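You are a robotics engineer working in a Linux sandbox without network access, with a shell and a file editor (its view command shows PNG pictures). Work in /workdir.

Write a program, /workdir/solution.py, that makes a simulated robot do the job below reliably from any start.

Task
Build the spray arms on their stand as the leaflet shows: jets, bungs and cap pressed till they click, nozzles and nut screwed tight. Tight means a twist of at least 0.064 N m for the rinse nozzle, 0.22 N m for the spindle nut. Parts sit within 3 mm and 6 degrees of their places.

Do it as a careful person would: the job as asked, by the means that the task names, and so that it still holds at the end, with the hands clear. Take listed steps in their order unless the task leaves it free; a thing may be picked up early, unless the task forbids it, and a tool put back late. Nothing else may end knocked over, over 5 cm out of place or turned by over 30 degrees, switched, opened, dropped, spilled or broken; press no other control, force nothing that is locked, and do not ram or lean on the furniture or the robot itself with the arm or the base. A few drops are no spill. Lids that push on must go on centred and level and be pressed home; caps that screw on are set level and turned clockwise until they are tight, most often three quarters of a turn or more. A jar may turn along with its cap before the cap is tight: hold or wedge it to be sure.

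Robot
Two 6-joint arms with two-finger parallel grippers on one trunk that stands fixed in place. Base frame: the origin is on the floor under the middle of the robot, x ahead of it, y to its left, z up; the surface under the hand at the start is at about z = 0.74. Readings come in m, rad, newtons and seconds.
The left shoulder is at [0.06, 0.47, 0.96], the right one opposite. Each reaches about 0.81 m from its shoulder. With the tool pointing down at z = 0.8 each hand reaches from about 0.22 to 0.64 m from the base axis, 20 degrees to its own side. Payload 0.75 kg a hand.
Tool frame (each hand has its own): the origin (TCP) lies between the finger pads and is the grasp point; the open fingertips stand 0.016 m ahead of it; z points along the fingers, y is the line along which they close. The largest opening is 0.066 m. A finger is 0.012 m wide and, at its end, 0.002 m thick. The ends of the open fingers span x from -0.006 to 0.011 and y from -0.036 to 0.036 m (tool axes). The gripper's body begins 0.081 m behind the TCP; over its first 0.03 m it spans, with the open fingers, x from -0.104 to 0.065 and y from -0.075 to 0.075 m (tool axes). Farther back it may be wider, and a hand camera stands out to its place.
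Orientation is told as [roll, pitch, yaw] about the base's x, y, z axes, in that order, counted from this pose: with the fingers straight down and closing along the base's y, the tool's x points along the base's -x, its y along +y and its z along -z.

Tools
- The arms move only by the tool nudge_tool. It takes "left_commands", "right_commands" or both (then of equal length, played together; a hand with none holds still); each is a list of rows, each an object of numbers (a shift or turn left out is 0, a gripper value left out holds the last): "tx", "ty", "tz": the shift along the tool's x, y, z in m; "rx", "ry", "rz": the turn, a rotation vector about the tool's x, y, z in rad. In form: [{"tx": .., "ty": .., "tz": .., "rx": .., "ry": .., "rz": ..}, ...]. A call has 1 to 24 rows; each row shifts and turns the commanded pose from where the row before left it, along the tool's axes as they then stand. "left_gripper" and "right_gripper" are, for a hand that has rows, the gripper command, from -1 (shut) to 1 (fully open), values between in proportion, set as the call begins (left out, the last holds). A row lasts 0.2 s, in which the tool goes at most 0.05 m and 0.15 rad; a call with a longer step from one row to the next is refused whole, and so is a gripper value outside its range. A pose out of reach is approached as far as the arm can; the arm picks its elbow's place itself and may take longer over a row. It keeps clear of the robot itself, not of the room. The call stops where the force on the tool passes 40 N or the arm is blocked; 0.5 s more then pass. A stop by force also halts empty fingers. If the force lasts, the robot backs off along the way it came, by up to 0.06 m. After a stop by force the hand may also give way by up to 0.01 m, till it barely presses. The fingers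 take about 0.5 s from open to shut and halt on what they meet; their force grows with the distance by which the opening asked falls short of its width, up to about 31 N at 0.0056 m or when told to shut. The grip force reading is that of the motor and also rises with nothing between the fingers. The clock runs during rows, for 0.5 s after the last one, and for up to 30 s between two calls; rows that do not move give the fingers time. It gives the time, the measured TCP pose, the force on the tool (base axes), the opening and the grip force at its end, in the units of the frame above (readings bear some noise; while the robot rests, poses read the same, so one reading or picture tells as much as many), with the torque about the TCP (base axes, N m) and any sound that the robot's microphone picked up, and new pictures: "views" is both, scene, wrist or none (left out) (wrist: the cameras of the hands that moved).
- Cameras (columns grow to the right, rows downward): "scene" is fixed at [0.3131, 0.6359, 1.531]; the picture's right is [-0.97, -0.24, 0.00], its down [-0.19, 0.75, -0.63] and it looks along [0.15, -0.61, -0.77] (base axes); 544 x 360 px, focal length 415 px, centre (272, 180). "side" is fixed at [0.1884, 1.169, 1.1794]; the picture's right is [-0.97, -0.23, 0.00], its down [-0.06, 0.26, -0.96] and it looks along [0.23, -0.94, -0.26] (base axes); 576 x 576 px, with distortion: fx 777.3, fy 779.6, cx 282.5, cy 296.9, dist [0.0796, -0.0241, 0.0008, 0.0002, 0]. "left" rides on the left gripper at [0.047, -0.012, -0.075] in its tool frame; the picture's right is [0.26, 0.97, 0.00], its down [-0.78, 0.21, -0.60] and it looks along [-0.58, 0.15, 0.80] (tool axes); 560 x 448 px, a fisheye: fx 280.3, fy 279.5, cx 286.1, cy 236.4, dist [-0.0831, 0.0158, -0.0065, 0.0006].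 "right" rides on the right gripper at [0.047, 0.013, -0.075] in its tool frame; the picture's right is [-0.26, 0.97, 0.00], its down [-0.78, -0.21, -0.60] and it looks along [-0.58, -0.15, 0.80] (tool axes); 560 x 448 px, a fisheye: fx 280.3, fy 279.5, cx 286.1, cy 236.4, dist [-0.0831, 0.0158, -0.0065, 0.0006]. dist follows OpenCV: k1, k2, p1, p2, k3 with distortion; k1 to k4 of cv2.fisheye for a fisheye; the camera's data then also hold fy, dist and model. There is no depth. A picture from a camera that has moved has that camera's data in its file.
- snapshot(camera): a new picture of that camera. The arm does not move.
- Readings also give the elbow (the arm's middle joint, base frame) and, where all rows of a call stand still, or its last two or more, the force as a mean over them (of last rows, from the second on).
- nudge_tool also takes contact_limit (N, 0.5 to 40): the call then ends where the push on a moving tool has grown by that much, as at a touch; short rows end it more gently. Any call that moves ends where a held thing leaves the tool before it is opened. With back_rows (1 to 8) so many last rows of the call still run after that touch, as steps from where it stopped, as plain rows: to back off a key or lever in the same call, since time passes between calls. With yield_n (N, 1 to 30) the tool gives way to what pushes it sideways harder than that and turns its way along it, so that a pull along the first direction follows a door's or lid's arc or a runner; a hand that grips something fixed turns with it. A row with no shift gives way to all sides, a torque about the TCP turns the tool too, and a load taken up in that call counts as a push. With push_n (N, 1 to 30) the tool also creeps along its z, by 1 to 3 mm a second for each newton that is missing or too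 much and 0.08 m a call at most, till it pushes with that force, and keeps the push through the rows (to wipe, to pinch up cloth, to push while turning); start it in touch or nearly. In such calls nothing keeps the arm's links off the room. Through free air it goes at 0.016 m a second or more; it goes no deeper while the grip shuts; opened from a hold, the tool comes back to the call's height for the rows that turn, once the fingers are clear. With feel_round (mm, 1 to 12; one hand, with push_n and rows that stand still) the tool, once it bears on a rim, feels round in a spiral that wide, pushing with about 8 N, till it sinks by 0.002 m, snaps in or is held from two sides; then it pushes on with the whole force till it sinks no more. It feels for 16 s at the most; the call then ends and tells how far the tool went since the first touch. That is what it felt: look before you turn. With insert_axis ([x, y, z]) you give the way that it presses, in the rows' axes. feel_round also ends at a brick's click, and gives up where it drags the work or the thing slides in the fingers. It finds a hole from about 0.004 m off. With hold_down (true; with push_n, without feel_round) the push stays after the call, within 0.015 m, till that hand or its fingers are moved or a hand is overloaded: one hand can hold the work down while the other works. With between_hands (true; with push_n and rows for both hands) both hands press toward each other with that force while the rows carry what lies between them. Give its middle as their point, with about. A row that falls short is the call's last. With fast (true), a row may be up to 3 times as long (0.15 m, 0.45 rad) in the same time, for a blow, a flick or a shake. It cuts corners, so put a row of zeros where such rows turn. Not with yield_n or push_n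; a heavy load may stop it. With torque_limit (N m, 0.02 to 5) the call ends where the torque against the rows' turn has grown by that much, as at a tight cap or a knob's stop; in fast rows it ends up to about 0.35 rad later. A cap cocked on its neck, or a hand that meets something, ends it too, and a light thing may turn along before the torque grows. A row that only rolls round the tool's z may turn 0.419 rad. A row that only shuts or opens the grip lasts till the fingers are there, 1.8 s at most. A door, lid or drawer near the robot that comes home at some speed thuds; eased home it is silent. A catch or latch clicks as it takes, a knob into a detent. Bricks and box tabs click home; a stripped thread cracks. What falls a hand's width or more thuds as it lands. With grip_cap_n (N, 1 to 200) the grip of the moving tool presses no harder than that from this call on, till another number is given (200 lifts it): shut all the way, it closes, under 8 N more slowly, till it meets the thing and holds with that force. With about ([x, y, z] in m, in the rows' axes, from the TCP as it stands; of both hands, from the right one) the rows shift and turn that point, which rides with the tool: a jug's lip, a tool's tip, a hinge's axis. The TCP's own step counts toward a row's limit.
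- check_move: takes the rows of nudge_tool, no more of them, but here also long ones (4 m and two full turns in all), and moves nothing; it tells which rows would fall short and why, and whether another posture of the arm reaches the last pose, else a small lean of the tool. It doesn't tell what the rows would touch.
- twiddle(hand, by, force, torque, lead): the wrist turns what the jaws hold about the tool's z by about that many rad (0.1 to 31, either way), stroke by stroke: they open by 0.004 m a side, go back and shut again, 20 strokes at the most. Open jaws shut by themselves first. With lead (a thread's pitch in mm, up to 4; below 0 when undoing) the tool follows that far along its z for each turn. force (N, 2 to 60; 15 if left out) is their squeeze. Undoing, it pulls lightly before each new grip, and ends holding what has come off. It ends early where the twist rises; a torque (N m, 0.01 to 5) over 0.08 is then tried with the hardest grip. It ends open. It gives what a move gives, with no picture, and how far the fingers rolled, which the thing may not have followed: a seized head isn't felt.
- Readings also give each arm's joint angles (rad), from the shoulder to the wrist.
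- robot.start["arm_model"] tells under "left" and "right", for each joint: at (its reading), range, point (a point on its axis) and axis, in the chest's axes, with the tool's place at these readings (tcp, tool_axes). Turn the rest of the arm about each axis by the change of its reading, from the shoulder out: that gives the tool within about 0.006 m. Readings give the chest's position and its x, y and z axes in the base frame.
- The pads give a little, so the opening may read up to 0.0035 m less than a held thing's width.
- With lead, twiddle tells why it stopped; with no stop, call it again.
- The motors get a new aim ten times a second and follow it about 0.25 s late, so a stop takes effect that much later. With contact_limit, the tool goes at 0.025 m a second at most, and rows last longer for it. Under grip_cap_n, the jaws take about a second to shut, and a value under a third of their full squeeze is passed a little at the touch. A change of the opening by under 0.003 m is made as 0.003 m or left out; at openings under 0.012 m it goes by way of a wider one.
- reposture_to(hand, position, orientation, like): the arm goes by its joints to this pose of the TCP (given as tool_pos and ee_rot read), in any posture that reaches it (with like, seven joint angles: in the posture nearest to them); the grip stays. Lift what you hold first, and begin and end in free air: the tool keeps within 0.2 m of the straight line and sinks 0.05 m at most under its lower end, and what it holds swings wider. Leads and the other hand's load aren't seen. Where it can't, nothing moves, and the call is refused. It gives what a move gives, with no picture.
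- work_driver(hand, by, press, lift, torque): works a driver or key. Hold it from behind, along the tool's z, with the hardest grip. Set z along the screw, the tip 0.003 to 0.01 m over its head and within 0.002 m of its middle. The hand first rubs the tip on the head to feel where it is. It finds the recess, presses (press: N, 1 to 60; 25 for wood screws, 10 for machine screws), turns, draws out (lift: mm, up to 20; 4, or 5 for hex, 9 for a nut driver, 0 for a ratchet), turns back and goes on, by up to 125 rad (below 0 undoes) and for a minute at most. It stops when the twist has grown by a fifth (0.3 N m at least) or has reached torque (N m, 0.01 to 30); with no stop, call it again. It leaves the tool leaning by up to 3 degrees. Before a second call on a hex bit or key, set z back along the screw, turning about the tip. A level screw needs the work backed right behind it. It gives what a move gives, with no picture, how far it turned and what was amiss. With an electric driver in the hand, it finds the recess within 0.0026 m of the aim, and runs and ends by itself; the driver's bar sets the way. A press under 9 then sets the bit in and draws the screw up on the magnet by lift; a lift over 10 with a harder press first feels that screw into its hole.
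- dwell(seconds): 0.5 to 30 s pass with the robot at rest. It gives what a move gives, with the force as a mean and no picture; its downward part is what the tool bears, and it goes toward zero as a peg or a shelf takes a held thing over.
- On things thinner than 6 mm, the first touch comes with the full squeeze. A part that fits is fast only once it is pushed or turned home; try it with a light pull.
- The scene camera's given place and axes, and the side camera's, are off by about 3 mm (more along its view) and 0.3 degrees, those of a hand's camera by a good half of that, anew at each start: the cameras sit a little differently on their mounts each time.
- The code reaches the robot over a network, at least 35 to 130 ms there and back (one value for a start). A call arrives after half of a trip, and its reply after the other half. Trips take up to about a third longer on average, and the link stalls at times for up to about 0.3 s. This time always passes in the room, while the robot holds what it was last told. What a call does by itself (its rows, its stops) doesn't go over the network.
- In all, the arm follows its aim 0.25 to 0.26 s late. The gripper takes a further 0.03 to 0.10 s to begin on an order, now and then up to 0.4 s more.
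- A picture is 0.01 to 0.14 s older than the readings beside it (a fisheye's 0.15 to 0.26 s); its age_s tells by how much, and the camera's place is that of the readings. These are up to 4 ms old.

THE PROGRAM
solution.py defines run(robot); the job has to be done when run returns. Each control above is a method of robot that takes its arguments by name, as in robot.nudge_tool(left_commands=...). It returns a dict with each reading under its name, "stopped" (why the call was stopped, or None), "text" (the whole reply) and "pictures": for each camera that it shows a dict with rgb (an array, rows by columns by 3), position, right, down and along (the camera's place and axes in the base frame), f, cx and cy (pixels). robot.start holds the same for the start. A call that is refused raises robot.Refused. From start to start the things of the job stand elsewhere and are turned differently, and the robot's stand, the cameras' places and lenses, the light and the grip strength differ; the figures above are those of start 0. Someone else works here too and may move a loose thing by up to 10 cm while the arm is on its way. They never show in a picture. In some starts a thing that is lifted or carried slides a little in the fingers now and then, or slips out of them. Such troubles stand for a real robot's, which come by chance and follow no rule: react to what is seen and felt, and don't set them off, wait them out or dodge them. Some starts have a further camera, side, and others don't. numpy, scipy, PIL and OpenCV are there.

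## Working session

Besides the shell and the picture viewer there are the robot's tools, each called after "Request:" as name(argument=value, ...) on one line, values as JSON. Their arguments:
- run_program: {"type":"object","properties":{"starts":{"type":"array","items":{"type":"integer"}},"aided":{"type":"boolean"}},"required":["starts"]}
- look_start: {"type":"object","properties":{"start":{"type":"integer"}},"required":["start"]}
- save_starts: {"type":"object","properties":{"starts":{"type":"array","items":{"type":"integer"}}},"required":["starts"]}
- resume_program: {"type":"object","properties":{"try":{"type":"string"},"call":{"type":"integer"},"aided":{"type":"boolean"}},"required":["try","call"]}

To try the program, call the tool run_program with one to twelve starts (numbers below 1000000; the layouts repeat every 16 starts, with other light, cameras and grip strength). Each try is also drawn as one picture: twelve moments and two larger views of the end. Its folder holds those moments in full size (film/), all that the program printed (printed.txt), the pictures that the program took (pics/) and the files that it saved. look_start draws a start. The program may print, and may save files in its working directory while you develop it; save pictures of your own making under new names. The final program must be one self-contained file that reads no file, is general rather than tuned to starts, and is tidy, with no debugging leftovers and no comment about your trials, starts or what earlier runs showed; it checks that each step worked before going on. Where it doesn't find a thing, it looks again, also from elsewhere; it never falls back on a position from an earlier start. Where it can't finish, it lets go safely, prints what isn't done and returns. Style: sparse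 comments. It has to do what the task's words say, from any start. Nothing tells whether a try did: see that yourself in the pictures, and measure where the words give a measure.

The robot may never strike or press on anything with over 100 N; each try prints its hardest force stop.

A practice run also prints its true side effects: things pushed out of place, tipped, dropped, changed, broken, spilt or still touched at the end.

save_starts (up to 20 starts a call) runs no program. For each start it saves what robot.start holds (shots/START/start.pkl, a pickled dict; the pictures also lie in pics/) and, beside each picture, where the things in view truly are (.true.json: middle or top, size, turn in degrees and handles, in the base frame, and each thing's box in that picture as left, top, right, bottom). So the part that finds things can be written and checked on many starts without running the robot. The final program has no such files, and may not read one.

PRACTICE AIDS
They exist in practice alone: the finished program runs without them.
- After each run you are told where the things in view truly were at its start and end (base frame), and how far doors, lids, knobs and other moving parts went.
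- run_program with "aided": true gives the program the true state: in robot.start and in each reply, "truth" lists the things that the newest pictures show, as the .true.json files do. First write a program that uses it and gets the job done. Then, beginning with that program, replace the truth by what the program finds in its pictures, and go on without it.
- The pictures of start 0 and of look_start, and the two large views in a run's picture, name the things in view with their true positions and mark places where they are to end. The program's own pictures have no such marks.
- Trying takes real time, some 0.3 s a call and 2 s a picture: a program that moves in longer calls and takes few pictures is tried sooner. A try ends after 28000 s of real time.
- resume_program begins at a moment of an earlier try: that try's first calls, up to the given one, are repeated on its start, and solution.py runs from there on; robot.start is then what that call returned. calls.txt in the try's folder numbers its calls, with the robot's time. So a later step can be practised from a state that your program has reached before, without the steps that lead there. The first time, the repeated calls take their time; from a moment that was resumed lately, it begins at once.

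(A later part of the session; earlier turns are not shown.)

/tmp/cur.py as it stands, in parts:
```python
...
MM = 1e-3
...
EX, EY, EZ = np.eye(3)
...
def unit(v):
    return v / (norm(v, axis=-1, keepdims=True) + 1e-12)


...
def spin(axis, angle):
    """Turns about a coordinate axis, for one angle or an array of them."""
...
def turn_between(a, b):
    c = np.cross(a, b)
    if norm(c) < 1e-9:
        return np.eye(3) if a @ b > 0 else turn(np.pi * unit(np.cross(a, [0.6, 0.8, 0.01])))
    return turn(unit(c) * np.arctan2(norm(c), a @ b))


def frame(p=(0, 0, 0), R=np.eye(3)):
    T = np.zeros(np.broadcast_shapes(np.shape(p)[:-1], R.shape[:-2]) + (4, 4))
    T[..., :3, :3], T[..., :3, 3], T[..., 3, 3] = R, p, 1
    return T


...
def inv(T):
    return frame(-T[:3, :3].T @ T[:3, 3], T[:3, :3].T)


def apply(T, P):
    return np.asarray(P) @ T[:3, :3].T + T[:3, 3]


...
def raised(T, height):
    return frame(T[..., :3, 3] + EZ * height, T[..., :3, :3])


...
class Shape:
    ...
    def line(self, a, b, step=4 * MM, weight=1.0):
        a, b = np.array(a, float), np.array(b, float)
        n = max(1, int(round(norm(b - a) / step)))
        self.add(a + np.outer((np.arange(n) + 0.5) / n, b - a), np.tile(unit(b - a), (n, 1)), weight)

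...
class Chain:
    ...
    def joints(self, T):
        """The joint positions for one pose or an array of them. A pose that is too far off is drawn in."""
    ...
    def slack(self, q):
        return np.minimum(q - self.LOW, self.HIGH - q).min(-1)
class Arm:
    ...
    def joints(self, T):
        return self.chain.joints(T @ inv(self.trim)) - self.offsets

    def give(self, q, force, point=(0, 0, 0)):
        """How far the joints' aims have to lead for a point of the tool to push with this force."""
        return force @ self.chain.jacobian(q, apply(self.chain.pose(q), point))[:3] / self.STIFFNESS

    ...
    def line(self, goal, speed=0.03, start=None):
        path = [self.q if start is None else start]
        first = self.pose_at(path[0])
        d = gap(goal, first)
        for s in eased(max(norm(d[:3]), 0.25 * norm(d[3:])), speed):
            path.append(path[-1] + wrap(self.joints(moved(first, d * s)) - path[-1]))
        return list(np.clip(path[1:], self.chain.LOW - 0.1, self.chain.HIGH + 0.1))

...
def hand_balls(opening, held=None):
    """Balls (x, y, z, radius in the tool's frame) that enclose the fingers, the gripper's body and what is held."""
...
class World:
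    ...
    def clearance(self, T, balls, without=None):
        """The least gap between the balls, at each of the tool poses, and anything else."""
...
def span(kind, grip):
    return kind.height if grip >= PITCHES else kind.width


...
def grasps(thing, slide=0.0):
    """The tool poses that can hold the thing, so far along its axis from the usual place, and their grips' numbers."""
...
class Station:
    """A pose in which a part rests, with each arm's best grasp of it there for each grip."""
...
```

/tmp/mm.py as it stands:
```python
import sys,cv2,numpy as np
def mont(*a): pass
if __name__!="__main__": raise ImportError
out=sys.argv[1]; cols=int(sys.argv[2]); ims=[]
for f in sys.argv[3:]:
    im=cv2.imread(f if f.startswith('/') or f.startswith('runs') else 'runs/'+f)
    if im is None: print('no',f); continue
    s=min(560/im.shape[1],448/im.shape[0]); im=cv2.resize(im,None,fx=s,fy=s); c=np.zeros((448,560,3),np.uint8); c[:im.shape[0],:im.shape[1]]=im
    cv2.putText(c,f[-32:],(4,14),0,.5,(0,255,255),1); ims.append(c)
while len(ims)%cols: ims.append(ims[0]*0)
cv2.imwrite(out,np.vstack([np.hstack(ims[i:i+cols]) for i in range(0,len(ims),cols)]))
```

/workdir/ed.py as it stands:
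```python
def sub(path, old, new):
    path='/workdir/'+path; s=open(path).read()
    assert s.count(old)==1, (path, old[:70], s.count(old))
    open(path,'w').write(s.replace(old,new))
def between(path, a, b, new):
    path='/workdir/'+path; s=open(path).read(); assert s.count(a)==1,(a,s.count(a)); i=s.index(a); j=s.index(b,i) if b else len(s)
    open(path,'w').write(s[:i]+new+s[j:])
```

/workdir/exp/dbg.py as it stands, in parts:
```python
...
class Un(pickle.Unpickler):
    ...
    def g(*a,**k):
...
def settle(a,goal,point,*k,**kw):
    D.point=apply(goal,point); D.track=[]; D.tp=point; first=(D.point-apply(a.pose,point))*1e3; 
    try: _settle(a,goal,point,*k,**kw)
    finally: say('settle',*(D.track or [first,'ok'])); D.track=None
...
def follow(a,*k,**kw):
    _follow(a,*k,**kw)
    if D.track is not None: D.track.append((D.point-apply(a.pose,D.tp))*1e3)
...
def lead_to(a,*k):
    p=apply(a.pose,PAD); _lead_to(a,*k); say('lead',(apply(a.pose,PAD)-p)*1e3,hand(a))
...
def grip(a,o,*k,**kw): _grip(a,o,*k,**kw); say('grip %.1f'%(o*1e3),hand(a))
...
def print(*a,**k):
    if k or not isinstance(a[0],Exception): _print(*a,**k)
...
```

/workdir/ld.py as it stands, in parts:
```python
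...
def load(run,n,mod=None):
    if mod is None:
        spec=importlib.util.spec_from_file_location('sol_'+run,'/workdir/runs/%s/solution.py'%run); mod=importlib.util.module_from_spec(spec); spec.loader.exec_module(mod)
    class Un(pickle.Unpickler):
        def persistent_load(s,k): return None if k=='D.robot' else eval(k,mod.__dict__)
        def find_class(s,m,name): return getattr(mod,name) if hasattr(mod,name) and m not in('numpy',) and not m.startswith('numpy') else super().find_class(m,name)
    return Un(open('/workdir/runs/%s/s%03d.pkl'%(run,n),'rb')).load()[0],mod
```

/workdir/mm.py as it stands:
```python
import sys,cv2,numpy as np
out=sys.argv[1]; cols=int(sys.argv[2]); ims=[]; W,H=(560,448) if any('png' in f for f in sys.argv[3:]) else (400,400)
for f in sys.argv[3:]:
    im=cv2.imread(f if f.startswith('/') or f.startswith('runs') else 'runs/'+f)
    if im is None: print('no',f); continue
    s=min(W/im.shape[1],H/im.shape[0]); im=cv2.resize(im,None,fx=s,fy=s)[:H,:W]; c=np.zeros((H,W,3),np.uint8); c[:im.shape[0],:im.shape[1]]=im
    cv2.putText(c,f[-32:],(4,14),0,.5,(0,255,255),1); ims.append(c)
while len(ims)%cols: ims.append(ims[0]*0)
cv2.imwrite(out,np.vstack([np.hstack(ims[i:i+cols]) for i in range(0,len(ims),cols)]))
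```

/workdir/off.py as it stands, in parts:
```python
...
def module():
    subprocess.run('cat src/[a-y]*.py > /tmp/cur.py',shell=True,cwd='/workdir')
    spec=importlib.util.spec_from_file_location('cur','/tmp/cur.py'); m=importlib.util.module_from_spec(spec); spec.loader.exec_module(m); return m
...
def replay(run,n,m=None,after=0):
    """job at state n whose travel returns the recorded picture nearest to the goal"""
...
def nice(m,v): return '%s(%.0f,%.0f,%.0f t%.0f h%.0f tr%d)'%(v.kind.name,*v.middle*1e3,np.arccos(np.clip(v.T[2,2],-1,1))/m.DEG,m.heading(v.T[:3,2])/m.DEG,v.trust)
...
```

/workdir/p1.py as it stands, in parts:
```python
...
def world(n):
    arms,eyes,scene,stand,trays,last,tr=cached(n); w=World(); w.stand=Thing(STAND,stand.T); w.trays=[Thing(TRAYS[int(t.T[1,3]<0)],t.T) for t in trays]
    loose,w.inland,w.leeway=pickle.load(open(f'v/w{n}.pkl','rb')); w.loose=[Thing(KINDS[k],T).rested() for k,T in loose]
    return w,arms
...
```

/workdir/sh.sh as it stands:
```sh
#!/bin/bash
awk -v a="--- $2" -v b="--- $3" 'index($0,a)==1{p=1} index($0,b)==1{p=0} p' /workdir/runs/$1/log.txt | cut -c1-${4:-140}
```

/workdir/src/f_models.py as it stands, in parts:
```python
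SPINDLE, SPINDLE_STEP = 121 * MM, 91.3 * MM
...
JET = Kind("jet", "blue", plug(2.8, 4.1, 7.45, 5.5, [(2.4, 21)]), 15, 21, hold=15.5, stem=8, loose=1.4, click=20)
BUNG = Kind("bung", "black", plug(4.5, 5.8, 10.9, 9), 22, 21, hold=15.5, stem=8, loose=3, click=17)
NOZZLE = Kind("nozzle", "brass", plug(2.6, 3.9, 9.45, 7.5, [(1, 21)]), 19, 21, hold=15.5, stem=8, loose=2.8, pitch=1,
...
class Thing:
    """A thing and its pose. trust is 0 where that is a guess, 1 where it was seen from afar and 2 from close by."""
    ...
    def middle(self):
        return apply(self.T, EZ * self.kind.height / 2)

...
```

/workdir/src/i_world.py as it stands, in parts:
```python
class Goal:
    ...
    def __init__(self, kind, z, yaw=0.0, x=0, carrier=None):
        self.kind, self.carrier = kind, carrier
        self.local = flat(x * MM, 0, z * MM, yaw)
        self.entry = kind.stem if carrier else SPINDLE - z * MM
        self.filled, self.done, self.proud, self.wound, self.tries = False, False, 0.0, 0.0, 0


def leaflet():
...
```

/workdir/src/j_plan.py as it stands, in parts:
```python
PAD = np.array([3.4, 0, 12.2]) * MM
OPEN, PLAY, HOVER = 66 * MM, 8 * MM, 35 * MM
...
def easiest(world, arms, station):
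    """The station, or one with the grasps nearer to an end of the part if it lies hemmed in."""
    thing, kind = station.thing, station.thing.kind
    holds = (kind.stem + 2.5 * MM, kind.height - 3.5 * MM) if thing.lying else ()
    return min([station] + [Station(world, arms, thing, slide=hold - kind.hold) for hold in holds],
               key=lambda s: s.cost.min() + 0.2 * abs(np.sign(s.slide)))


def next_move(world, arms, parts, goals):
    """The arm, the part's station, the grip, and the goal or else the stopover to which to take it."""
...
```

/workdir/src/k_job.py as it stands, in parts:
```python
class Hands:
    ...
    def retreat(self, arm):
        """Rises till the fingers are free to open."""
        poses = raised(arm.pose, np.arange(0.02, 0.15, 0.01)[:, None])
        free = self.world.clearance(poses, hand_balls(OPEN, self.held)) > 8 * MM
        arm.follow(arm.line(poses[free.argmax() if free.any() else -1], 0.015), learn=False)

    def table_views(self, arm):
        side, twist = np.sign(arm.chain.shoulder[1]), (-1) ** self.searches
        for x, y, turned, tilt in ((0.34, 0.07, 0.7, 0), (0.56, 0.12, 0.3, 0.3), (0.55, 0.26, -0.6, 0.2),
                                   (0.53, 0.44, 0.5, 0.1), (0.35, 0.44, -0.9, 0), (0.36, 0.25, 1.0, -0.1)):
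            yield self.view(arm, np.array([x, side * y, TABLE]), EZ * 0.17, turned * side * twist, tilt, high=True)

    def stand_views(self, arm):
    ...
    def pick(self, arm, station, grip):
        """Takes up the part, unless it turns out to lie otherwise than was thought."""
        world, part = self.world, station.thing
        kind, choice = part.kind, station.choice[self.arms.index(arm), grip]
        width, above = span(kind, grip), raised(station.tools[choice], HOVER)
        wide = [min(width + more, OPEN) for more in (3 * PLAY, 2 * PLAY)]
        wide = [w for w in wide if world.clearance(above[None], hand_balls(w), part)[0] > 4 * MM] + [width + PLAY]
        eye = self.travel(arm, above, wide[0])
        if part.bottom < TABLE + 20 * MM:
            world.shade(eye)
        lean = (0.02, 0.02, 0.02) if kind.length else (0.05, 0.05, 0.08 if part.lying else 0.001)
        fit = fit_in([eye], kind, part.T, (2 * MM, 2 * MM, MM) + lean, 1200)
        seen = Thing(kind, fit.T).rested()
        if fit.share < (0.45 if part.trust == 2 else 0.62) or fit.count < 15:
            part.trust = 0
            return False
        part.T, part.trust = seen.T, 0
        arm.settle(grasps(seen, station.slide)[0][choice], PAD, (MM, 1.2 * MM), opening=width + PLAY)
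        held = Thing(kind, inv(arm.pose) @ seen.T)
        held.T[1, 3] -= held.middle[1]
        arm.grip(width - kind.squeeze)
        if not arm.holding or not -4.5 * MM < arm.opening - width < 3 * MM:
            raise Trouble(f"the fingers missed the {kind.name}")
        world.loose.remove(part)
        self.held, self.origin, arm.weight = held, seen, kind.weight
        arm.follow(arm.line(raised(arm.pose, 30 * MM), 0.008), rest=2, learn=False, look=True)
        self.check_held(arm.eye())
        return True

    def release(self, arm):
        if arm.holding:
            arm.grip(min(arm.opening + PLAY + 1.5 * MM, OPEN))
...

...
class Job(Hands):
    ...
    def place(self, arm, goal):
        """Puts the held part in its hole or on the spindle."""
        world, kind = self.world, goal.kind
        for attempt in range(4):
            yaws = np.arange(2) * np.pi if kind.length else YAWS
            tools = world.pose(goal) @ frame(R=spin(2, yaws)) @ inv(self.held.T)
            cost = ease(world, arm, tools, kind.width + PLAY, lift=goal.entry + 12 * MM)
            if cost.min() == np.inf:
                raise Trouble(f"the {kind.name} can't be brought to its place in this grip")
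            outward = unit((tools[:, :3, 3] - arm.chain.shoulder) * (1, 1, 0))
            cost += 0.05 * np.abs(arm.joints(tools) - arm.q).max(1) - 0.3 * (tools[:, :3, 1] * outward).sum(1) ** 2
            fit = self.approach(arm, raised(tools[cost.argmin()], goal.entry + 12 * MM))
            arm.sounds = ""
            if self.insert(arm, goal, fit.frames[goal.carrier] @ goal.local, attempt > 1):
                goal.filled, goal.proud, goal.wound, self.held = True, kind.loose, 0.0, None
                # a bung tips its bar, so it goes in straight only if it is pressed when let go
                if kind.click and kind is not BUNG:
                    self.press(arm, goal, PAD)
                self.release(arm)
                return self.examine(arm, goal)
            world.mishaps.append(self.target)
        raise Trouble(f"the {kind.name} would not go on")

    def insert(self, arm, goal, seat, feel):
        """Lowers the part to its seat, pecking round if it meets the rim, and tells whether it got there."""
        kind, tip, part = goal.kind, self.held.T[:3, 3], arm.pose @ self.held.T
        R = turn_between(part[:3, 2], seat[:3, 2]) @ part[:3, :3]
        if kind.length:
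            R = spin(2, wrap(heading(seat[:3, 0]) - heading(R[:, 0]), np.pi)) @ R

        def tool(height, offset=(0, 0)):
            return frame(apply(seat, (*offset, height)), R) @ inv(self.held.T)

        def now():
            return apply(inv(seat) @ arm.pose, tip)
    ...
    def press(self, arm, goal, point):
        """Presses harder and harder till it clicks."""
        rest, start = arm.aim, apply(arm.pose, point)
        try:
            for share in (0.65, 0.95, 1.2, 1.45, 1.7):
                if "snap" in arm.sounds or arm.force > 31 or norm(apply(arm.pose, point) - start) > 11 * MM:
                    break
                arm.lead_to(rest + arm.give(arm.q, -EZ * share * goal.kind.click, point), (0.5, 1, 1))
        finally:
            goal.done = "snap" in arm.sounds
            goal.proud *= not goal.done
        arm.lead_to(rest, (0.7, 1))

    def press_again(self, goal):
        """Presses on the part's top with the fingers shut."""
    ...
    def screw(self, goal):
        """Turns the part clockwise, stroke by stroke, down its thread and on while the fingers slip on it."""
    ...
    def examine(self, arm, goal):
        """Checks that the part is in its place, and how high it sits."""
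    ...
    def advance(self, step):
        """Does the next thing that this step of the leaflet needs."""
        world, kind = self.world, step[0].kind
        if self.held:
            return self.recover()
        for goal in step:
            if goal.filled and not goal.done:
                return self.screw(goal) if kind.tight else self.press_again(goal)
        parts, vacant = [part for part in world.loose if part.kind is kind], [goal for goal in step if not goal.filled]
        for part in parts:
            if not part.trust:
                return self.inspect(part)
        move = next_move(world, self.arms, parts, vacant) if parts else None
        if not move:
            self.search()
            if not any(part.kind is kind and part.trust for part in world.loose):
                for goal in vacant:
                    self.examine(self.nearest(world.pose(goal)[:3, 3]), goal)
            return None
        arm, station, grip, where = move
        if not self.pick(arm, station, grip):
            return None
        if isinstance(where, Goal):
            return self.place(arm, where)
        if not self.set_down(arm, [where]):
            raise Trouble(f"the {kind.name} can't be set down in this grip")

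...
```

```bash
cd /workdir; cat src/j_plan.py; cat ld.py; cat p1.py
```

```text
PAD = np.array([3.4, 0, 12.2]) * MM
OPEN, PLAY, HOVER = 66 * MM, 8 * MM, 35 * MM
YAWS, TILTS = np.arange(-180, 180, 10) * DEG, np.arange(-60, 61, 5) * DEG
PITCHES = 72
REGRIP = 3.0


def ease(world, arm, T, opening, without=None, lift=HOVER):
    """What speaks against each of the tool poses: its lean, and a lack of room or of reach."""
    q = arm.joints(T)
    slack = np.minimum(arm.chain.slack(q), arm.chain.slack(arm.joints(raised(T, lift))))
    cost, able = np.full(len(T), np.inf), slack > 0.04
    room = world.clearance(T[able], hand_balls(opening), without) / (1.5 * MM)
    tightness = np.where(room > -1, 3 * np.exp(-np.maximum(room, -1) / (1 + world.caution(T[able]))), np.inf)
    cost[able] = (tightness + 0.03 / slack[able]
                  + 2 * np.arccos(np.clip(-T[able, 2, 2], -1, 1)) ** 2 + 0.02 * q[able, 5] ** 2 + 1.5 * world.dislike(T[able]))
    return cost


def way_to(world, arm, goal, balls):
    """Joint positions that lead up, across and down to the pose, no higher than is needed."""
    ways = []
    for level in np.arange(min(arm.pose[2, 3], goal[2, 3]), 1.06, 0.02):
        up, over = (raised(T, max(level - T[2, 3], 0)) for T in (arm.pose, goal))
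        rise = arm.line(up, 0.035) if level > arm.pose[2, 3] + MM else []
        across = arm.arc(over, start=(rise or [arm.q])[-1])
        poses = np.array([arm.pose_at(q) for q in np.linspace((rise or [arm.q])[-1], across[-1], 2 * len(across) + 2)])
        room = world.clearance(poses, balls).min() - 0.6 * MM * len(across)
        ways.append((room, rise + across + (arm.line(goal, 0.025, across[-1]) if level > goal[2, 3] + MM else [])))
        if room > 9 * MM:
            break
    return max(ways, key=lambda way: way[0])[1] if ways else arm.arc(goal)


def outlook(world, arm, point, offset, turned=0.0, tilt=0.1, high=False, held=None):
    """A free tool pose in which the point lies about at the offset, turned so far from facing away from the shoulder."""
    yaw, lean, scale = grid(np.arange(-3, 3.1, 0.1), np.arange(-0.5, 0.9, 0.05), (1, 1.3, 1.7, 2.3))
    R = attitude(heading(point - arm.chain.shoulder) + turned + yaw, lean)
    T = tool_at(point, R, np.outer(scale, offset))
    able = (arm.chain.slack(arm.joints(T)) > 0.12) & (((T[:, 2, 3] > 0.885) & (T[:, 0, 3] < 0.55)) | (not high))
    T = T[able][np.argsort((yaw ** 2 + 4 * (lean - tilt) ** 2 + 3 * (scale - 1) + 2 * world.dislike(T))[able])]
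    for first in range(0, len(T), 200):
        some = T[first:first + 200]
        free = some[world.clearance(some, hand_balls(OPEN, held)) > 12 * MM]
        if len(free):
            return free[0]
    raise Trouble("there is no place to look from")


def grip_of(axis):
    """Numbers the ways of holding a part, by its axis in the tool's frame. The last two hold it by its ends."""
    pitch = np.round(np.arctan2(-axis[..., 0], -axis[..., 2]) * PITCHES / (2 * np.pi)).astype(int) % PITCHES
    return np.where(np.abs(axis[..., 1]) > 0.7, PITCHES + (axis[..., 1] > 0), pitch)


def span(kind, grip):
    return kind.height if grip >= PITCHES else kind.width


def pad_points(thing, tilt):
    """Where the pads take hold of the thing, with the fingertips clear of what it rests on."""
    point = np.tile(apply(thing.T, EZ * thing.kind.hold), (len(tilt), 1))
    support = thing.bottom + thing.kind.stem * (thing.T[2, 2] > 0.6) + (0.6 if thing.kind is RING else 1.8) * MM
    point[:, 2] = np.maximum(point[:, 2], support + (3.5 * np.cos(tilt) + 5 * np.abs(np.sin(tilt))) * MM)
    return point


def grasps(thing, slide=0.0):
    """The tool poses that can hold the thing, so far along its axis from the usual place, and their grips' numbers."""
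    if thing.lying:
        yaws = heading(thing.T[:3, 2]) + np.arange(4) * np.pi / 2
    else:
        yaws = heading(thing.T[:3, 0]) + np.arange(2) * np.pi if thing.kind.length else YAWS
    yaw, tilt = grid(yaws, TILTS)
    R = turn_between(thing.level_axis, thing.T[:3, 2]) @ attitude(yaw, tilt)
    grips, point = grip_of(thing.T[:3, 2] @ R), pad_points(thing, tilt) + slide * thing.T[:3, 2]
    point[grips >= PITCHES, :2] = thing.middle[:2]
    return tool_at(point, R, PAD), grips


class Station:
    """A pose in which a part rests, with each arm's best grasp of it there for each grip."""

    def __init__(self, world, arms, thing, lift=HOVER, slide=0.0):
        self.thing, self.slide, (self.tools, grips) = thing, slide, grasps(thing, slide)
        self.cost, self.choice = np.full((2, PITCHES + 2), np.inf), np.zeros((2, PITCHES + 2), int)
        for k, arm in enumerate(arms):
            cost = np.full(len(grips), np.inf)
            for some in filter(np.any, (grips < PITCHES, grips >= PITCHES)):
                cost[some] = ease(world, arm, self.tools[some], span(thing.kind, grips[some][0]) + PLAY, thing, lift)
            order = np.argsort(-cost)
            self.cost[k, grips[order]], self.choice[k, grips[order]] = cost[order], order
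        self.toll, self.way_in = self.cost.copy(), self.choice.copy()
        # a part may be laid down a little aslant
        for shift in (-3, -2, -1, 1, 2, 3) if thing.lying else ():
            near = np.r_[np.roll(np.arange(PITCHES), shift), PITCHES, PITCHES + 1]
            better = self.cost[:, near] + 0.1 * shift ** 2 < self.toll
            self.toll[better] = self.cost[:, near][better] + 0.1 * shift ** 2
            self.way_in[better] = self.choice[:, near][better]


def legs(starts, ends):
    """The cost of taking a part from each station to each other, and the number of the best arm and grip for that."""
    total = np.array([s.cost.ravel() for s in starts])[:, None] + np.array([s.toll.ravel() for s in ends])
    return total.min(2), total.argmin(2)


def stopovers(world, arms, kind):
    """Stations on free spots, where a round part can be set down to be taken anew."""
    P = sheet(np.arange(0.24, 0.62, 0.008), np.arange(-0.5, 0.5, 0.008), TABLE).reshape(-1, 3)
    P[:, 2], columns = world.floor(P), world.columns()
    apart = beside(columns, P)
    room = np.where(columns[:, 4] > 50 * MM, np.abs(apart), apart).min(1)
    room = np.minimum(room, world.lookup(world.inland, P) - 20 * MM) - kind.width / 2
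    worth = 5 * np.minimum(room, 35 * MM) - 10 * (room < 10 * MM) + 0.04 * (P[:, 2] > TABLE)
    stations = []
    for x, y in ((0.38, 0.38), (0.4, 0.24), (0.3, 0.1), (0.3, -0.1), (0.4, -0.24), (0.38, -0.38)):
        k = (worth - np.hypot(P[:, 0] - x, P[:, 1] - y)).argmax()
        for R, height in postures(kind):
            if R[2, 2] > -0.5 and worth[k] > 0:
                stations.append(Station(world, arms, Thing(kind, frame(P[k] + EZ * height, R) @ inv(kind.middle), 0)))
                stations[-1].toll += 1.5 * (kind.stem > 0 and R[2, 2] > 0.5) + 20 * max(35 * MM - room[k], 0)
    return stations


def easiest(world, arms, station):
    """The station, or one with the grasps nearer to an end of the part if it lies hemmed in."""
    thing, kind = station.thing, station.thing.kind
    holds = (kind.stem + 2.5 * MM, kind.height - 3.5 * MM) if thing.lying else ()
    return min([station] + [Station(world, arms, thing, slide=hold - kind.hold) for hold in holds],
               key=lambda s: s.cost.min() + 0.2 * abs(np.sign(s.slide)))


def next_move(world, arms, parts, goals):
    """The arm, the part's station, the grip, and the goal or else the stopover to which to take it."""
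    kind = goals[0].kind
    starts = [Station(world, arms, part) for part in parts]
    ends = [Station(world, arms, Thing(kind, world.pose(goal)), goal.entry + 12 * MM) for goal in goals]
    cost, how = legs(starts, ends)
    via, makeshifts = np.full(cost.shape, -1), starts
    if not kind.length and cost[linear_sum_assignment(np.minimum(cost, 99))].max() > REGRIP + 2:
        stops = stopovers(world, arms, kind)
        if stops:
            makeshifts = [easiest(world, arms, start) for start in starts]
            onward, between, (there, first) = legs(stops, ends)[0], legs(stops, stops)[0], legs(makeshifts, stops)
            for _ in range(2):
                onward = np.minimum(onward, (between[:, :, None] + REGRIP + onward).min(1))
            total = there[:, :, None] + REGRIP + onward
            via = np.where(total.min(1) < cost, total.argmin(1), -1)
            cost, how = np.minimum(cost, total.min(1)), np.where(via < 0, how, np.take_along_axis(first, via, 1))
    pair = min(zip(*linear_sum_assignment(np.minimum(cost, 99))), key=lambda pair: cost[pair])
    if cost[pair] == np.inf:
        return None
    k, grip = divmod(how[pair], PITCHES + 2)
    if via[pair] < 0:
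        return arms[k], starts[pair[0]], grip, goals[pair[1]]
    return arms[k], makeshifts[pair[0]], grip, stops[via[pair]]


def next_aim(misses):
    """The likeliest offset of a hole from where it was seen, given the offsets at which it is not."""
    P = np.stack(grid(*[np.linspace(-3, 3, 25) * MM] * 2), 1)
    cost = (norm(P, axis=1) / (1.8 * MM)) ** 2 + sum(3 * np.exp(-(norm(P - m, axis=1) / (1.5 * MM)) ** 2) for m in misses)
    return P[cost.argmin()]


def best_stroke(world, arms, thing, at_hand):
    """The arm, the tool's tilt, and the first and last heading of the stroke that turns the thing best."""
    options = []
    for arm in arms:
        for tilt in TILTS[np.abs(TILTS) < 0.9]:
            T = tool_at(pad_points(thing, np.array([tilt])), attitude(YAWS, tilt), PAD)
            q = arm.joints(T)
            good = (ease(world, arm, T, thing.kind.width + 1.4 * PLAY) < 2 * tilt ** 2 + 1.3) & (q[:, 4] > 0.4)
            linked = np.tile(good & np.roll(good, -1) & (np.abs(np.roll(q, -1, 0) - q).max(1) < 0.45), 2)
            for run, in ndimage.find_objects(ndimage.label(linked)[0]):
                length = (run.stop - run.start) * 10 * DEG
                low = YAWS[run.start % len(YAWS)]
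                options.append(((1 + 3 / length) * (1 + 2 * tilt ** 2) - 0.2 * (arm is at_hand), arm, tilt, low + length, low))
    if not options:
        raise Trouble(f"no hand can turn the {thing.kind.name}")
    return min(options, key=lambda option: option[0])[1:]


def strain(world, arms, S):
    """How far the tools would have to lean to build on the stand, at each of its poses S."""
    total = 0
    for goal in world.goals:
        kind, T = goal.kind, S @ inv(world.stand.T) @ world.pose(goal)
        parts = [part.middle for part in world.loose if part.kind is kind] or [world.stand.middle]
        offs = [(T[..., :3, 3] - arm.chain.shoulder) * (1, 1, 0) for arm in arms]
        leans = np.maximum(norm(offs, axis=-1) - 0.565, 0) / 0.21
        if kind.length:
            leans = leans / np.maximum(np.abs((unit(np.array(offs)) * T[..., :3, 0]).sum(-1)), 0.25)
        lean = leans[int(np.mean(parts, 0)[1] < 0)]
        total = total + np.minimum(lean ** 2 + 20 * np.maximum(lean - 0.62, 0) ** 2, 1.5 + 3 * leans.min(0) ** 2)
        total = total + 3 * (kind.pitch > 0) * leans.min(0) ** 2 + 2 * ramp(T[..., 0, 3], 0.29, 0.19) ** 2
        total = total + 0.15 * ramp(world.lookup(world.inland, T[..., 3]), 0.01, -0.02)
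    return total


def stand_room(world, S):
    """For poses of the stand: the plate's least gap to the things around, and to the loose parts alone."""
    side = np.linspace(-1, 1, 9)[:-1]
    rim = np.vstack([np.c_[side, np.ones(8), 0 * side] @ spin(2, k * np.pi / 2) for k in range(4)]) * STAND.width / 2
    P = np.float32(rim @ S[..., :3, :3].swapaxes(-1, -2) + S[..., None, :3, 3])
    room = np.minimum(world.lookup(world.inland, P) + 20 * MM, world.lookup(world.leeway, P)).min(-1)
    parts = np.ones(S.shape[:-2])
    for thing in world.trays + world.loose:
        if beside(world.stand.columns()[:1], thing.middle)[0] > 0:
            apart = beside(thing.columns()[:1], P).min((-2, -1))
            room = np.minimum(room, apart)
            parts = parts if thing in world.trays else np.minimum(parts, apart)
    return room, parts


def best_haul(world, arms, first_heading):
    """The arm, and the first and last tool pose of the pull on a cradle that helps most; None if none helps."""
    def worth(S):
        room, parts = stand_room(world, S)
        return room, strain(world, arms, S) + 30 * np.maximum(35 * MM - parts, 0)

    start, options = world.stand.T, []
    room, now = worth(start)
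    shifts = np.stack(grid(np.arange(-0.18, 0.07, 0.012), np.arange(-0.12, 0.121, 0.012), [0]), 1)
    for k in range(4):
        handle = along(k * np.pi / 2) * 89.25 * MM + EZ * (55 if k % 2 else 22) * MM
        yaws, poses = np.full(len(shifts), heading(start[:3, 0])), []
        for share in np.arange(1, 7) / 6:
            # the stand trails its handle
            yaws = yaws + np.cross(spin(2, yaws) @ handle, shifts / 6)[:, 2] / 0.0275
            poses.append(tool_at(apply(start, handle) + shifts * share, spin(2, yaws), handle))
        rooms, costs = worth(np.array(poses))
        free = (rooms.min(0) > min(room - 2 * MM, 8 * MM)) & (rooms[-1] > min(room, 8 * MM))
        free &= np.abs(wrap(yaws - first_heading, np.pi)) < 24 * DEG
        cost = np.where(free, costs[-1] + 2 * norm(shifts, axis=1) + 1.5 * np.abs(yaws - heading(start[:3, 0])), np.inf)
        grasp = tool_at(handle, attitude(*grid((k + np.array([-1, 1])) * np.pi / 2, TILTS[5:-5])), PAD)
        for arm in arms:
            first = ease(world, arm, start @ grasp, 30 * MM)
            last = poses[-1][:, None] @ grasp
            q = arm.joints(last)
            able = (arm.chain.slack(q) > 0.08) & (np.abs(q - arm.joints(start @ grasp)).max(-1) < 1.5)
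            able &= last[..., 0, 3] > 0.295
            total = np.where(able, cost[:, None] + 0.3 * first, np.inf)
            i, j = np.unravel_index(total.argmin(), total.shape)
            options.append((total[i, j], arm, start @ grasp[j], last[i, j]))
    best = min(options, key=lambda option: option[0])
    return best[1:] if best[0] < now - 0.25 else None
import pickle,sys,importlib.util
def load(run,n,mod=None):
    if mod is None:
        spec=importlib.util.spec_from_file_location('sol_'+run,'/workdir/runs/%s/solution.py'%run); mod=importlib.util.module_from_spec(spec); spec.loader.exec_module(mod)
    class Un(pickle.Unpickler):
        def persistent_load(s,k): return None if k=='D.robot' else eval(k,mod.__dict__)
        def find_class(s,m,name): return getattr(mod,name) if hasattr(mod,name) and m not in('numpy',) and not m.startswith('numpy') else super().find_class(m,name)
    return Un(open('/workdir/runs/%s/s%03d.pkl'%(run,n),'rb')).load()[0],mod
from dev import *
KINDS={k.name:k for k in(JET,BUNG,NOZZLE,RING,SPACER,NUT,CAP,WIDE,NARROW)}
def world(n):
    arms,eyes,scene,stand,trays,last,tr=cached(n); w=World(); w.stand=Thing(STAND,stand.T); w.trays=[Thing(TRAYS[int(t.T[1,3]<0)],t.T) for t in trays]
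    loose,w.inland,w.leeway=pickle.load(open(f'v/w{n}.pkl','rb')); w.loose=[Thing(KINDS[k],T).rested() for k,T in loose]
    return w,arms
def show(S): return '(%d,%d,%d)'%(S[0,3]*1e3,S[1,3]*1e3,heading(S[:3,0])/DEG)
def tiltof(T): return round(np.arcsin(np.clip(-T[2,0],-1,1))/DEG)
def hauls(w,arms):
    s=show(w.stand.T)+' %.1f'%strain(w,arms,w.stand.T)
    h0=heading(w.stand.T[:3,0])
    for k in range(4):
        h=best_haul(w,arms,h0)
        if not h: break
        a,T0,T1=h; w.stand.T=T1@inv(T0)@w.stand.T; s+=' -%s%d-> %s %.1f'%(a.side[0],tiltof(T0),show(w.stand.T),strain(w,arms,w.stand.T))
    return s
if __name__=='__main__':
  for n in map(int,sys.argv[1:]):
    w,arms=world(n); t0=time.time(); print(n,hauls(w,arms),'%.1fs'%(time.time()-t0),flush=True)
    t0=time.time(); out=[]
    for step in w.steps:
        kind=step[0].kind; s=kind.name[:3]+':'
        for k in range(14):
            goals=[g for g in step if not g.filled]; parts=[p for p in w.loose if p.kind is kind]
            if not goals or not parts: break
            m=next_move(w,arms,parts,goals)
            if not m: s+=' STUCK'; break
            a,st,grip,dest=m; i=arms.index(a); w.loose.remove(st.thing); T=st.tools[st.choice[i,grip]]
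            tag=' %s%s%d/%.1f'%(a.side[0],'L' if st.thing.lying else 'F' if st.thing.T[2,2]<0 else '',tiltof(T),st.cost[i,grip])+('e' if grip>=72 else '')
            if isinstance(dest,Goal):
                e=Station(w,arms,Thing(kind,w.pose(dest)),dest.entry+.012); dest.filled=True; s+=tag+'>%d/%.1f'%(tiltof(e.tools[e.choice[i,grip]]),e.cost[i,grip])
                if kind.pitch:
                    b,t,y0,y1=best_stroke(w,arms,w.seated(dest),a); s+='[%s t%d %.1f]'%(b.side[0],round(t/DEG),y0-y1)
            else:
                w.loose.append(dest.thing); s+=tag+'>%s(%d,%d)'%('L' if dest.thing.lying else 'U',*dest.thing.middle[:2]*1e3)
        out.append(s)
    print('    '+' '.join(out),'%.0fs'%(time.time()-t0),flush=True)
```

```bash
cd /workdir; cat > t2.py <<'E'
from off import *
np.set_printoptions(precision=2,suppress=True,linewidth=200)
m=module(); job,m=replay('032_start6',17,m,0); w=job.world
print([nice(m,p) for p in w.loose if p.middle[1]>0])
p=[p for p in w.loose if p.kind is m.JET][0]
print(p.bottom, p.T[:3,3], w.trays[0].T[:3,3], w.trays[1].T[:3,3])
for slide in (0,-0.005,0.002):
    st=m.Station(w,job.arms,p,slide=slide); print(slide,st.cost.min())
    tools,grips=m.grasps(p,slide)
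    ok=job.arms[0].chain.slack(job.arms[0].joints(tools))>0.04
    for e in (0,1):
        sel=ok&((grips>=72)==e)
        room=w.clearance(tools[sel],m.hand_balls(m.span(p.kind,grips[sel][0])+m.PLAY),p); print('  ends',e,sel.sum(),np.sort(room)[::-1][:6]*1e3)
E
python3 t2.py; ls runs/032_start6/pics | tail -30 | tr '\n' ' '
```

```text
['jet(444,392,747 t90 h-46 tr1)', 'bung(582,163,749 t0 h169 tr1)', 'bung(510,413,750 t90 h83 tr1)']
0.739315071520524 [0.44 0.4  0.75] [ 0.49 -0.28  0.74] [0.49 0.28 0.74]
0 inf
  ends 0 46 [-2.92 -2.92 -3.07 -3.07 -3.22 -3.22]
  ends 1 50 [-3.04 -3.04 -3.05 -3.05 -3.14 -3.14]
-0.005 inf
  ends 0 46 [-2.67 -2.67 -2.78 -2.78 -2.88 -2.98]
  ends 1 50 [-3.04 -3.04 -3.05 -3.05 -3.14 -3.14]
0.002 inf
  ends 0 46 [-2.74 -2.74 -2.85 -2.95 -2.98 -2.98]
  ends 1 50 [-3.04 -3.04 -3.05 -3.05 -3.14 -3.14]
369_right.json 369_right.png 370_right.json 370_right.png 371_right.json 371_right.png 372_right.json 372_right.png 373_right.json 373_right.png 374_right.json 374_right.png 376_left.json 376_left.png 377_left.json 377_left.png 380_left.json 380_left.png 381_left.json 381_left.png 382_left.json 382_left.png 383_left.json 383_left.png 384_left.json 384_left.png 385_left.json 385_left.png 386_left.json 386_left.png 
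```

```bash
cd /workdir; python3 mm.py /tmp/a.png 3 032_start6/pics/384_left.png 032_start6/pics/385_left.png 032_start6/pics/386_left.png; ls shots/6/pics 2>/dev/null; python3 - <<'E'
import json,glob
for f in glob.glob('/workdir/shots/6/pics/*scene*.true.json')+glob.glob('/workdir/shots/6/*scene*.true.json'):
    d=json.load(open(f)); d=d if isinstance(d,list) else d.get('things',d)
    for t in d: print(t['name'],t.get('centre'),t.get('tilt'),t.get('yaw'))
E
```

```text
000_left.json
000_left.png
000_left.true.json
000_right.json
000_right.png
000_right.true.json
000_scene.json
000_scene.png
000_scene.true.json
000_side.json
000_side.png
000_side.true.json
spindle stand [0.503, -0.014, 0.801] 0 -62.0
wide wash arm [0.49, 0.332, 0.753] 0 0.0
narrow rinse arm [0.49, -0.337, 0.751] 0 0.0
bearing ring [0.49, -0.218, 0.755] 0 90.0
bearing ring [0.49, -0.272, 0.755] 0 90.0
spacer sleeve [0.55, -0.218, 0.754] 0 90.0
wash jet [0.483, 0.4, 0.747] 90 83.0
wash jet [0.415, 0.22, 0.756] 0 90.0
wash jet [0.377, 0.246, 0.751] 90 -37.0
wash jet [0.465, 0.22, 0.756] 0 90.0
wash jet [0.461, 0.405, 0.747] 90 -148.0
wash jet [0.515, 0.22, 0.756] 0 90.0
end bung [0.511, 0.413, 0.751] 90 -6.0
end bung [0.582, 0.163, 0.75] 0 172.0
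rinse nozzle [0.39, -0.22, 0.756] 0 90.0
rinse nozzle [0.561, -0.395, 0.75] 0 130.0
```

View /tmp/a.png

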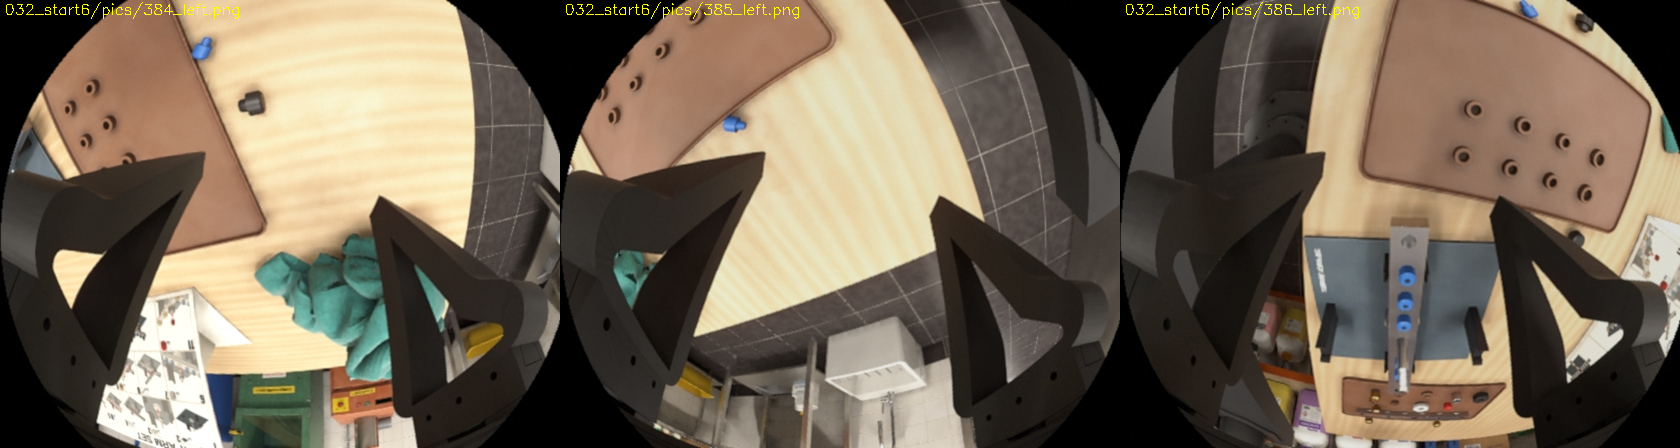

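```bash
cd /workdir; mkdir -p old/v4; cp src/* old/v4/
cat > /tmp/e.py <<'E'
from ed import *
K='src/k_job.py'; J='src/j_plan.py'; W='src/i_world.py'; M='src/f_models.py'
sub(K,'''        poses = raised(arm.pose, np.arange(0.02, 0.15, 0.01)[:, None])
        free = self.world.clearance(poses, hand_balls(OPEN, self.held)) > 8 * MM
        arm.follow(arm.line(poses[free.argmax() if free.any() else -1], 0.015), learn=False)
''','''        poses = raised(arm.pose, np.arange(0.02, 0.15, 0.01)[:, None])
        free = self.world.clearance(poses, hand_balls(OPEN, self.held)) > 8 * MM
        goal = poses[free.argmax() if free.any() else -1]
        try:
            arm.follow(arm.line(goal, 0.015), learn=False)
        except Trouble:
            if arm.holding or self.held:
                raise
            arm.follow(arm.line(goal, 0.015), learn=False)
''')
sub(K,'''                goal.filled, goal.proud, goal.wound, self.held = True, kind.loose, 0.0, None
                # a bung tips its bar, so it goes in straight only if it is pressed when let go
                if kind.click and kind is not BUNG:
                    self.press(arm, goal, PAD)
                self.release(arm)
                return self.examine(arm, goal)
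''','''                held, self.held = self.held, None
                goal.filled, goal.proud, goal.wound = True, kind.loose, 0.0
                if kind.click:
                    self.press(arm, goal, PAD)
                # a bung topples if it is let go before it has clicked
                if goal.done or kind is not BUNG:
                    self.release(arm)
                    return self.examine(arm, goal)
                self.held, goal.filled = held, False
                self.retreat(arm)
''')
sub(K,"R = turn_between(part[:3, 2], seat[:3, 2]) @ part[:3, :3]","R = turn_between(part[:3, 2], unit(seat[:3, 2] + goal.lean * seat[:3, 0])) @ part[:3, :3]")
sub(K,'''                arm.lead_to(rest + arm.give(arm.q, -EZ * share * goal.kind.click, point), (0.5, 1, 1))
        finally:
            goal.done = "snap" in arm.sounds
            goal.proud *= not goal.done
        arm.lead_to(rest, (0.7, 1))
''','''                arm.lead_to(rest + arm.give(arm.q, -EZ * share * goal.kind.click, point), (0.5, 1, 1))
            arm.lead_to(rest, (0.7, 1))
        finally:
            goal.done = "snap" in arm.sounds
            goal.proud *= not goal.done
''')
sub(K,'''            if goal.filled and not goal.done:
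                return self.screw(goal) if kind.tight else self.press_again(goal)
''','''            if goal.filled and not goal.done:
                if kind.tight or kind.click:
                    return self.screw(goal) if kind.tight else self.press_again(goal)
                return self.examine(self.out or self.arms[0], goal)
''')
sub(W,'''        self.entry = kind.stem if carrier else SPINDLE - z * MM
''','''        self.entry = kind.stem if carrier else SPINDLE - z * MM
        # a push far beyond the cradle tips the bar
        self.lean = 0.035 * np.sign(x) * (abs(x) > 130)
''')
sub(M,"loose=3, click=17","loose=3, click=14")
# askew grasps
sub(J,'''class Station:
    """A pose in which a part rests, with each arm's best grasp of it there for each grip."""

    def __init__(self, world, arms, thing, lift=HOVER, slide=0.0):
        self.thing, self.slide, (self.tools, grips) = thing, slide, grasps(thing, slide)
''','''def skewed(thing, angle):
    pivot = frame(apply(thing.T, EZ * thing.kind.hold))
    return Thing(thing.kind, pivot @ frame(R=spin(2, angle)) @ inv(pivot) @ thing.T)


class Station:
    """A pose in which a part rests, with each arm's best grasp of it there for each grip.

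    Fingers that come down askew turn the part as they shut.
    """

    def __init__(self, world, arms, thing, lift=HOVER, slide=0.0, askew=0.0):
        self.thing, self.slide, self.askew, self.play = thing, slide, askew, PLAY + 6 * MM * abs(askew)
        self.tools, grips = grasps(skewed(thing, askew), slide)
''')
sub(J,"span(thing.kind, grips[some][0]) + PLAY, thing, lift)","span(thing.kind, grips[some][0]) + self.play, thing, lift)")
between(J,'def easiest','def next_move','''def easiest(world, arms, station):
    """The station, or one with other grasps if the part lies hemmed in: nearer to one of its ends, or else askew."""
    thing, kind, stations = station.thing, station.thing.kind, [station]
    if thing.lying:
        holds = kind.stem + 2.5 * MM, kind.height - 3.5 * MM
        stations += [Station(world, arms, thing, slide=hold - kind.hold) for hold in holds]
    if thing.lying and min(s.cost.min() for s in stations) > 2.5:
        stations += [Station(world, arms, thing, askew=angle) for angle in (-0.7, -0.35, 0.35, 0.7)]
    return min(stations, key=lambda s: s.cost.min() + 0.2 * bool(s.slide) + 2.5 * abs(s.askew))


''')
sub(K,'''        wide = [w for w in wide if world.clearance(above[None], hand_balls(w), part)[0] > 4 * MM] + [width + PLAY]
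''','''        wide = [w for w in wide if world.clearance(above[None], hand_balls(w), part)[0] > 4 * MM] + [width + station.play]
''')
sub(K,'''            part.trust = 0
            return False
        part.T, part.trust = seen.T, 0
        arm.settle(grasps(seen, station.slide)[0][choice], PAD, (MM, 1.2 * MM), opening=width + PLAY)
        held = Thing(kind, inv(arm.pose) @ seen.T)
''','''            world.mishaps += [above] * (part.trust == 2)
            part.trust = 0
            return False
        part.T, part.trust, turned = seen.T, 0, skewed(seen, station.askew)
        arm.settle(grasps(turned, station.slide)[0][choice], PAD, (MM, 1.2 * MM), opening=width + station.play)
        held = Thing(kind, inv(arm.pose) @ turned.T)
''')
E
python3 /tmp/e.py; grep -n "def between" -A8 ed.py; cat >> t2.py <<'E'
for a in (-.7,-.35,.35,.7): print(a,m.Station(w,job.arms,p,askew=a).cost.min())
mv=m.next_move(w,job.arms,[p],[g for g in w.goals if g.kind is m.JET and not g.filled]); print(mv[1].askew,mv[2],nice(m,mv[3].thing))
E
python3 t2.py; ./sh.sh 032_start1 s028 s032 150
```

```text
5:def between(path, a, b, new):
6-    path='/workdir/'+path; s=open(path).read(); assert s.count(a)==1,(a,s.count(a)); i=s.index(a); j=s.index(b,i) if b else len(s)
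7-    open(path,'w').write(s[:i]+new+s[j:])
['jet(444,392,747 t90 h-46 tr1)', 'bung(582,163,749 t0 h169 tr1)', 'bung(510,413,750 t90 h83 tr1)']
0.739315071520524 [0.44 0.4  0.75] [ 0.49 -0.28  0.74] [0.49 0.28 0.74]
0 inf
  ends 0 46 [-2.92 -2.92 -3.07 -3.07 -3.22 -3.22]
  ends 1 50 [-3.04 -3.04 -3.05 -3.05 -3.14 -3.14]
-0.005 inf
  ends 0 46 [-2.67 -2.67 -2.78 -2.78 -2.88 -2.98]
  ends 1 50 [-3.04 -3.04 -3.05 -3.05 -3.14 -3.14]
0.002 inf
  ends 0 46 [-2.74 -2.74 -2.85 -2.95 -2.98 -2.98]
  ends 1 50 [-3.04 -3.04 -3.05 -3.05 -3.14 -3.14]
-0.7 2.231492505526544
-0.35 inf
0.35 7.749123960944499
0.7 1.4093561859922268
0.7 18 jet(376,332,752 t90 h30 tr0)
--- s028 call 420 t 1012 cpu 103
pick L bung(438,168,750 t180 h180 tr2) 43  @420 1012s
  fit#147 pick 0.42 40 [ -3.8  -0.1   2.   13.4 -26.2  -0. ] 
  -> False [442,172,791 y-170 t35] cost 3.7
--- s029 call 423 t 1038 cpu 107
inspect bung(438,168,750 t180 h180 tr0)  @423 1038s
  -> [bung(437,170,750 t0 h-0 tr2)] 
--- s030 call 426 t 1050 cpu 108
pick L bung(437,170,750 t0 h-0 tr2) 70  @426 1050s
  fit#148 pick 0.40 34 [-0.2 -1.1  0.  20.9  0.5 -0. ] 
  -> False [443,172,800 y20 t-10] cost 0.4
--- s031 call 427 t 1053 cpu 108
inspect bung(437,170,750 t0 h-0 tr0)  @427 1053s
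  -> [bung(437,170,750 t0 h-0 tr2)] 
```

```bash
cd /workdir; ls runs/032_start1/pics | awk -F_ '$1>=436 && $1<=452' | grep png | tr '\n' ' '; python3 mm.py /tmp/a.png 4 032_start1/f147_pick.jpg 032_start1/f148_pick.jpg 032_start1/f149_pick.jpg 032_start1/film/$(ls runs/032_start1/film | tail -1); ./sh.sh 032_start4 s014 s016 150;  ./sh.sh 032_start8 s010 s012 150;  ./sh.sh 032_start8 s016 s018 150; ./sh.sh 032_start7 s016 s018 250
```

```text
438_left.png 440_right.png 452_right.png --- s014 call 217 t 534 cpu 59
pick L bung(413,285,753 t0 h-0 tr1) 0  @217 534s
  fit#61 pick 0.59 51 [-0.6  2.3 -1.2 -3.8 13.5 -0. ] 
  -> False [412,283,803 y-90 t0] cost 0.1
--- s015 call 218 t 538 cpu 60
inspect bung(413,285,753 t0 h-0 tr0)  @218 538s
  -> [bung(413,287,753 t0 h-0 tr2)] 
--- s010 call 148 t 385 cpu 56
pick L jet(536,322,750 t90 h-70 tr1) 72  @148 385s
  fit#39 pick 0.00 0 [ 0.  -0.   0.  -0.1 -0.   0.2] 
  -> False [540,325,798 y20 t0] cost 0.3
--- s011 call 150 t 393 cpu 58
inspect jet(536,322,750 t90 h-70 tr0)  @150 393s
  -> [jet(510,373,751 t90 h-24 tr2)] 
--- s016 call 198 t 517 cpu 69
pick L bung(572,310,754 t0 h-0 tr1) 0  @198 517s
  fit#55 pick 0.00 0 [0. 0. 0. 0. 0. 0.] 
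  -> False [577,310,806 y-10 t0] cost 0.1
--- s017 call 199 t 522 cpu 69
inspect bung(572,310,754 t0 h-0 tr0)  @199 522s
  -> [bung(532,272,758 t0 h0 tr2)] 
--- s016 call 227 t 573 cpu 66
inspect bung(445,101,792 t0 h-111 tr0)  @227 573s
  -> [bung(412,112,749 t180 h-180 tr2)] 
--- s017 call 229 t 580 cpu 68
pick L bung(412,112,749 t180 h-180 tr2) 43  @229 580s
  fit#83 pick 0.69 64 [  0.4  -0.8  -0.8 -29.    5.1   0. ] 
  heard None stopped stopped in row 4 (left hand): the force on the tool passed its limit at 45 N (the readings are from after the stop); the commanded pose is now the measured one @231
  settle [ -3.5  -2.6 -42.3] ok
  !! Trouble the left arm fell short: stopped in row 4 (left hand): the force on the tool passed its limit at 45 N (the readings are from after the stop); the commanded pose is now the measured one
recover   @232 591s
```

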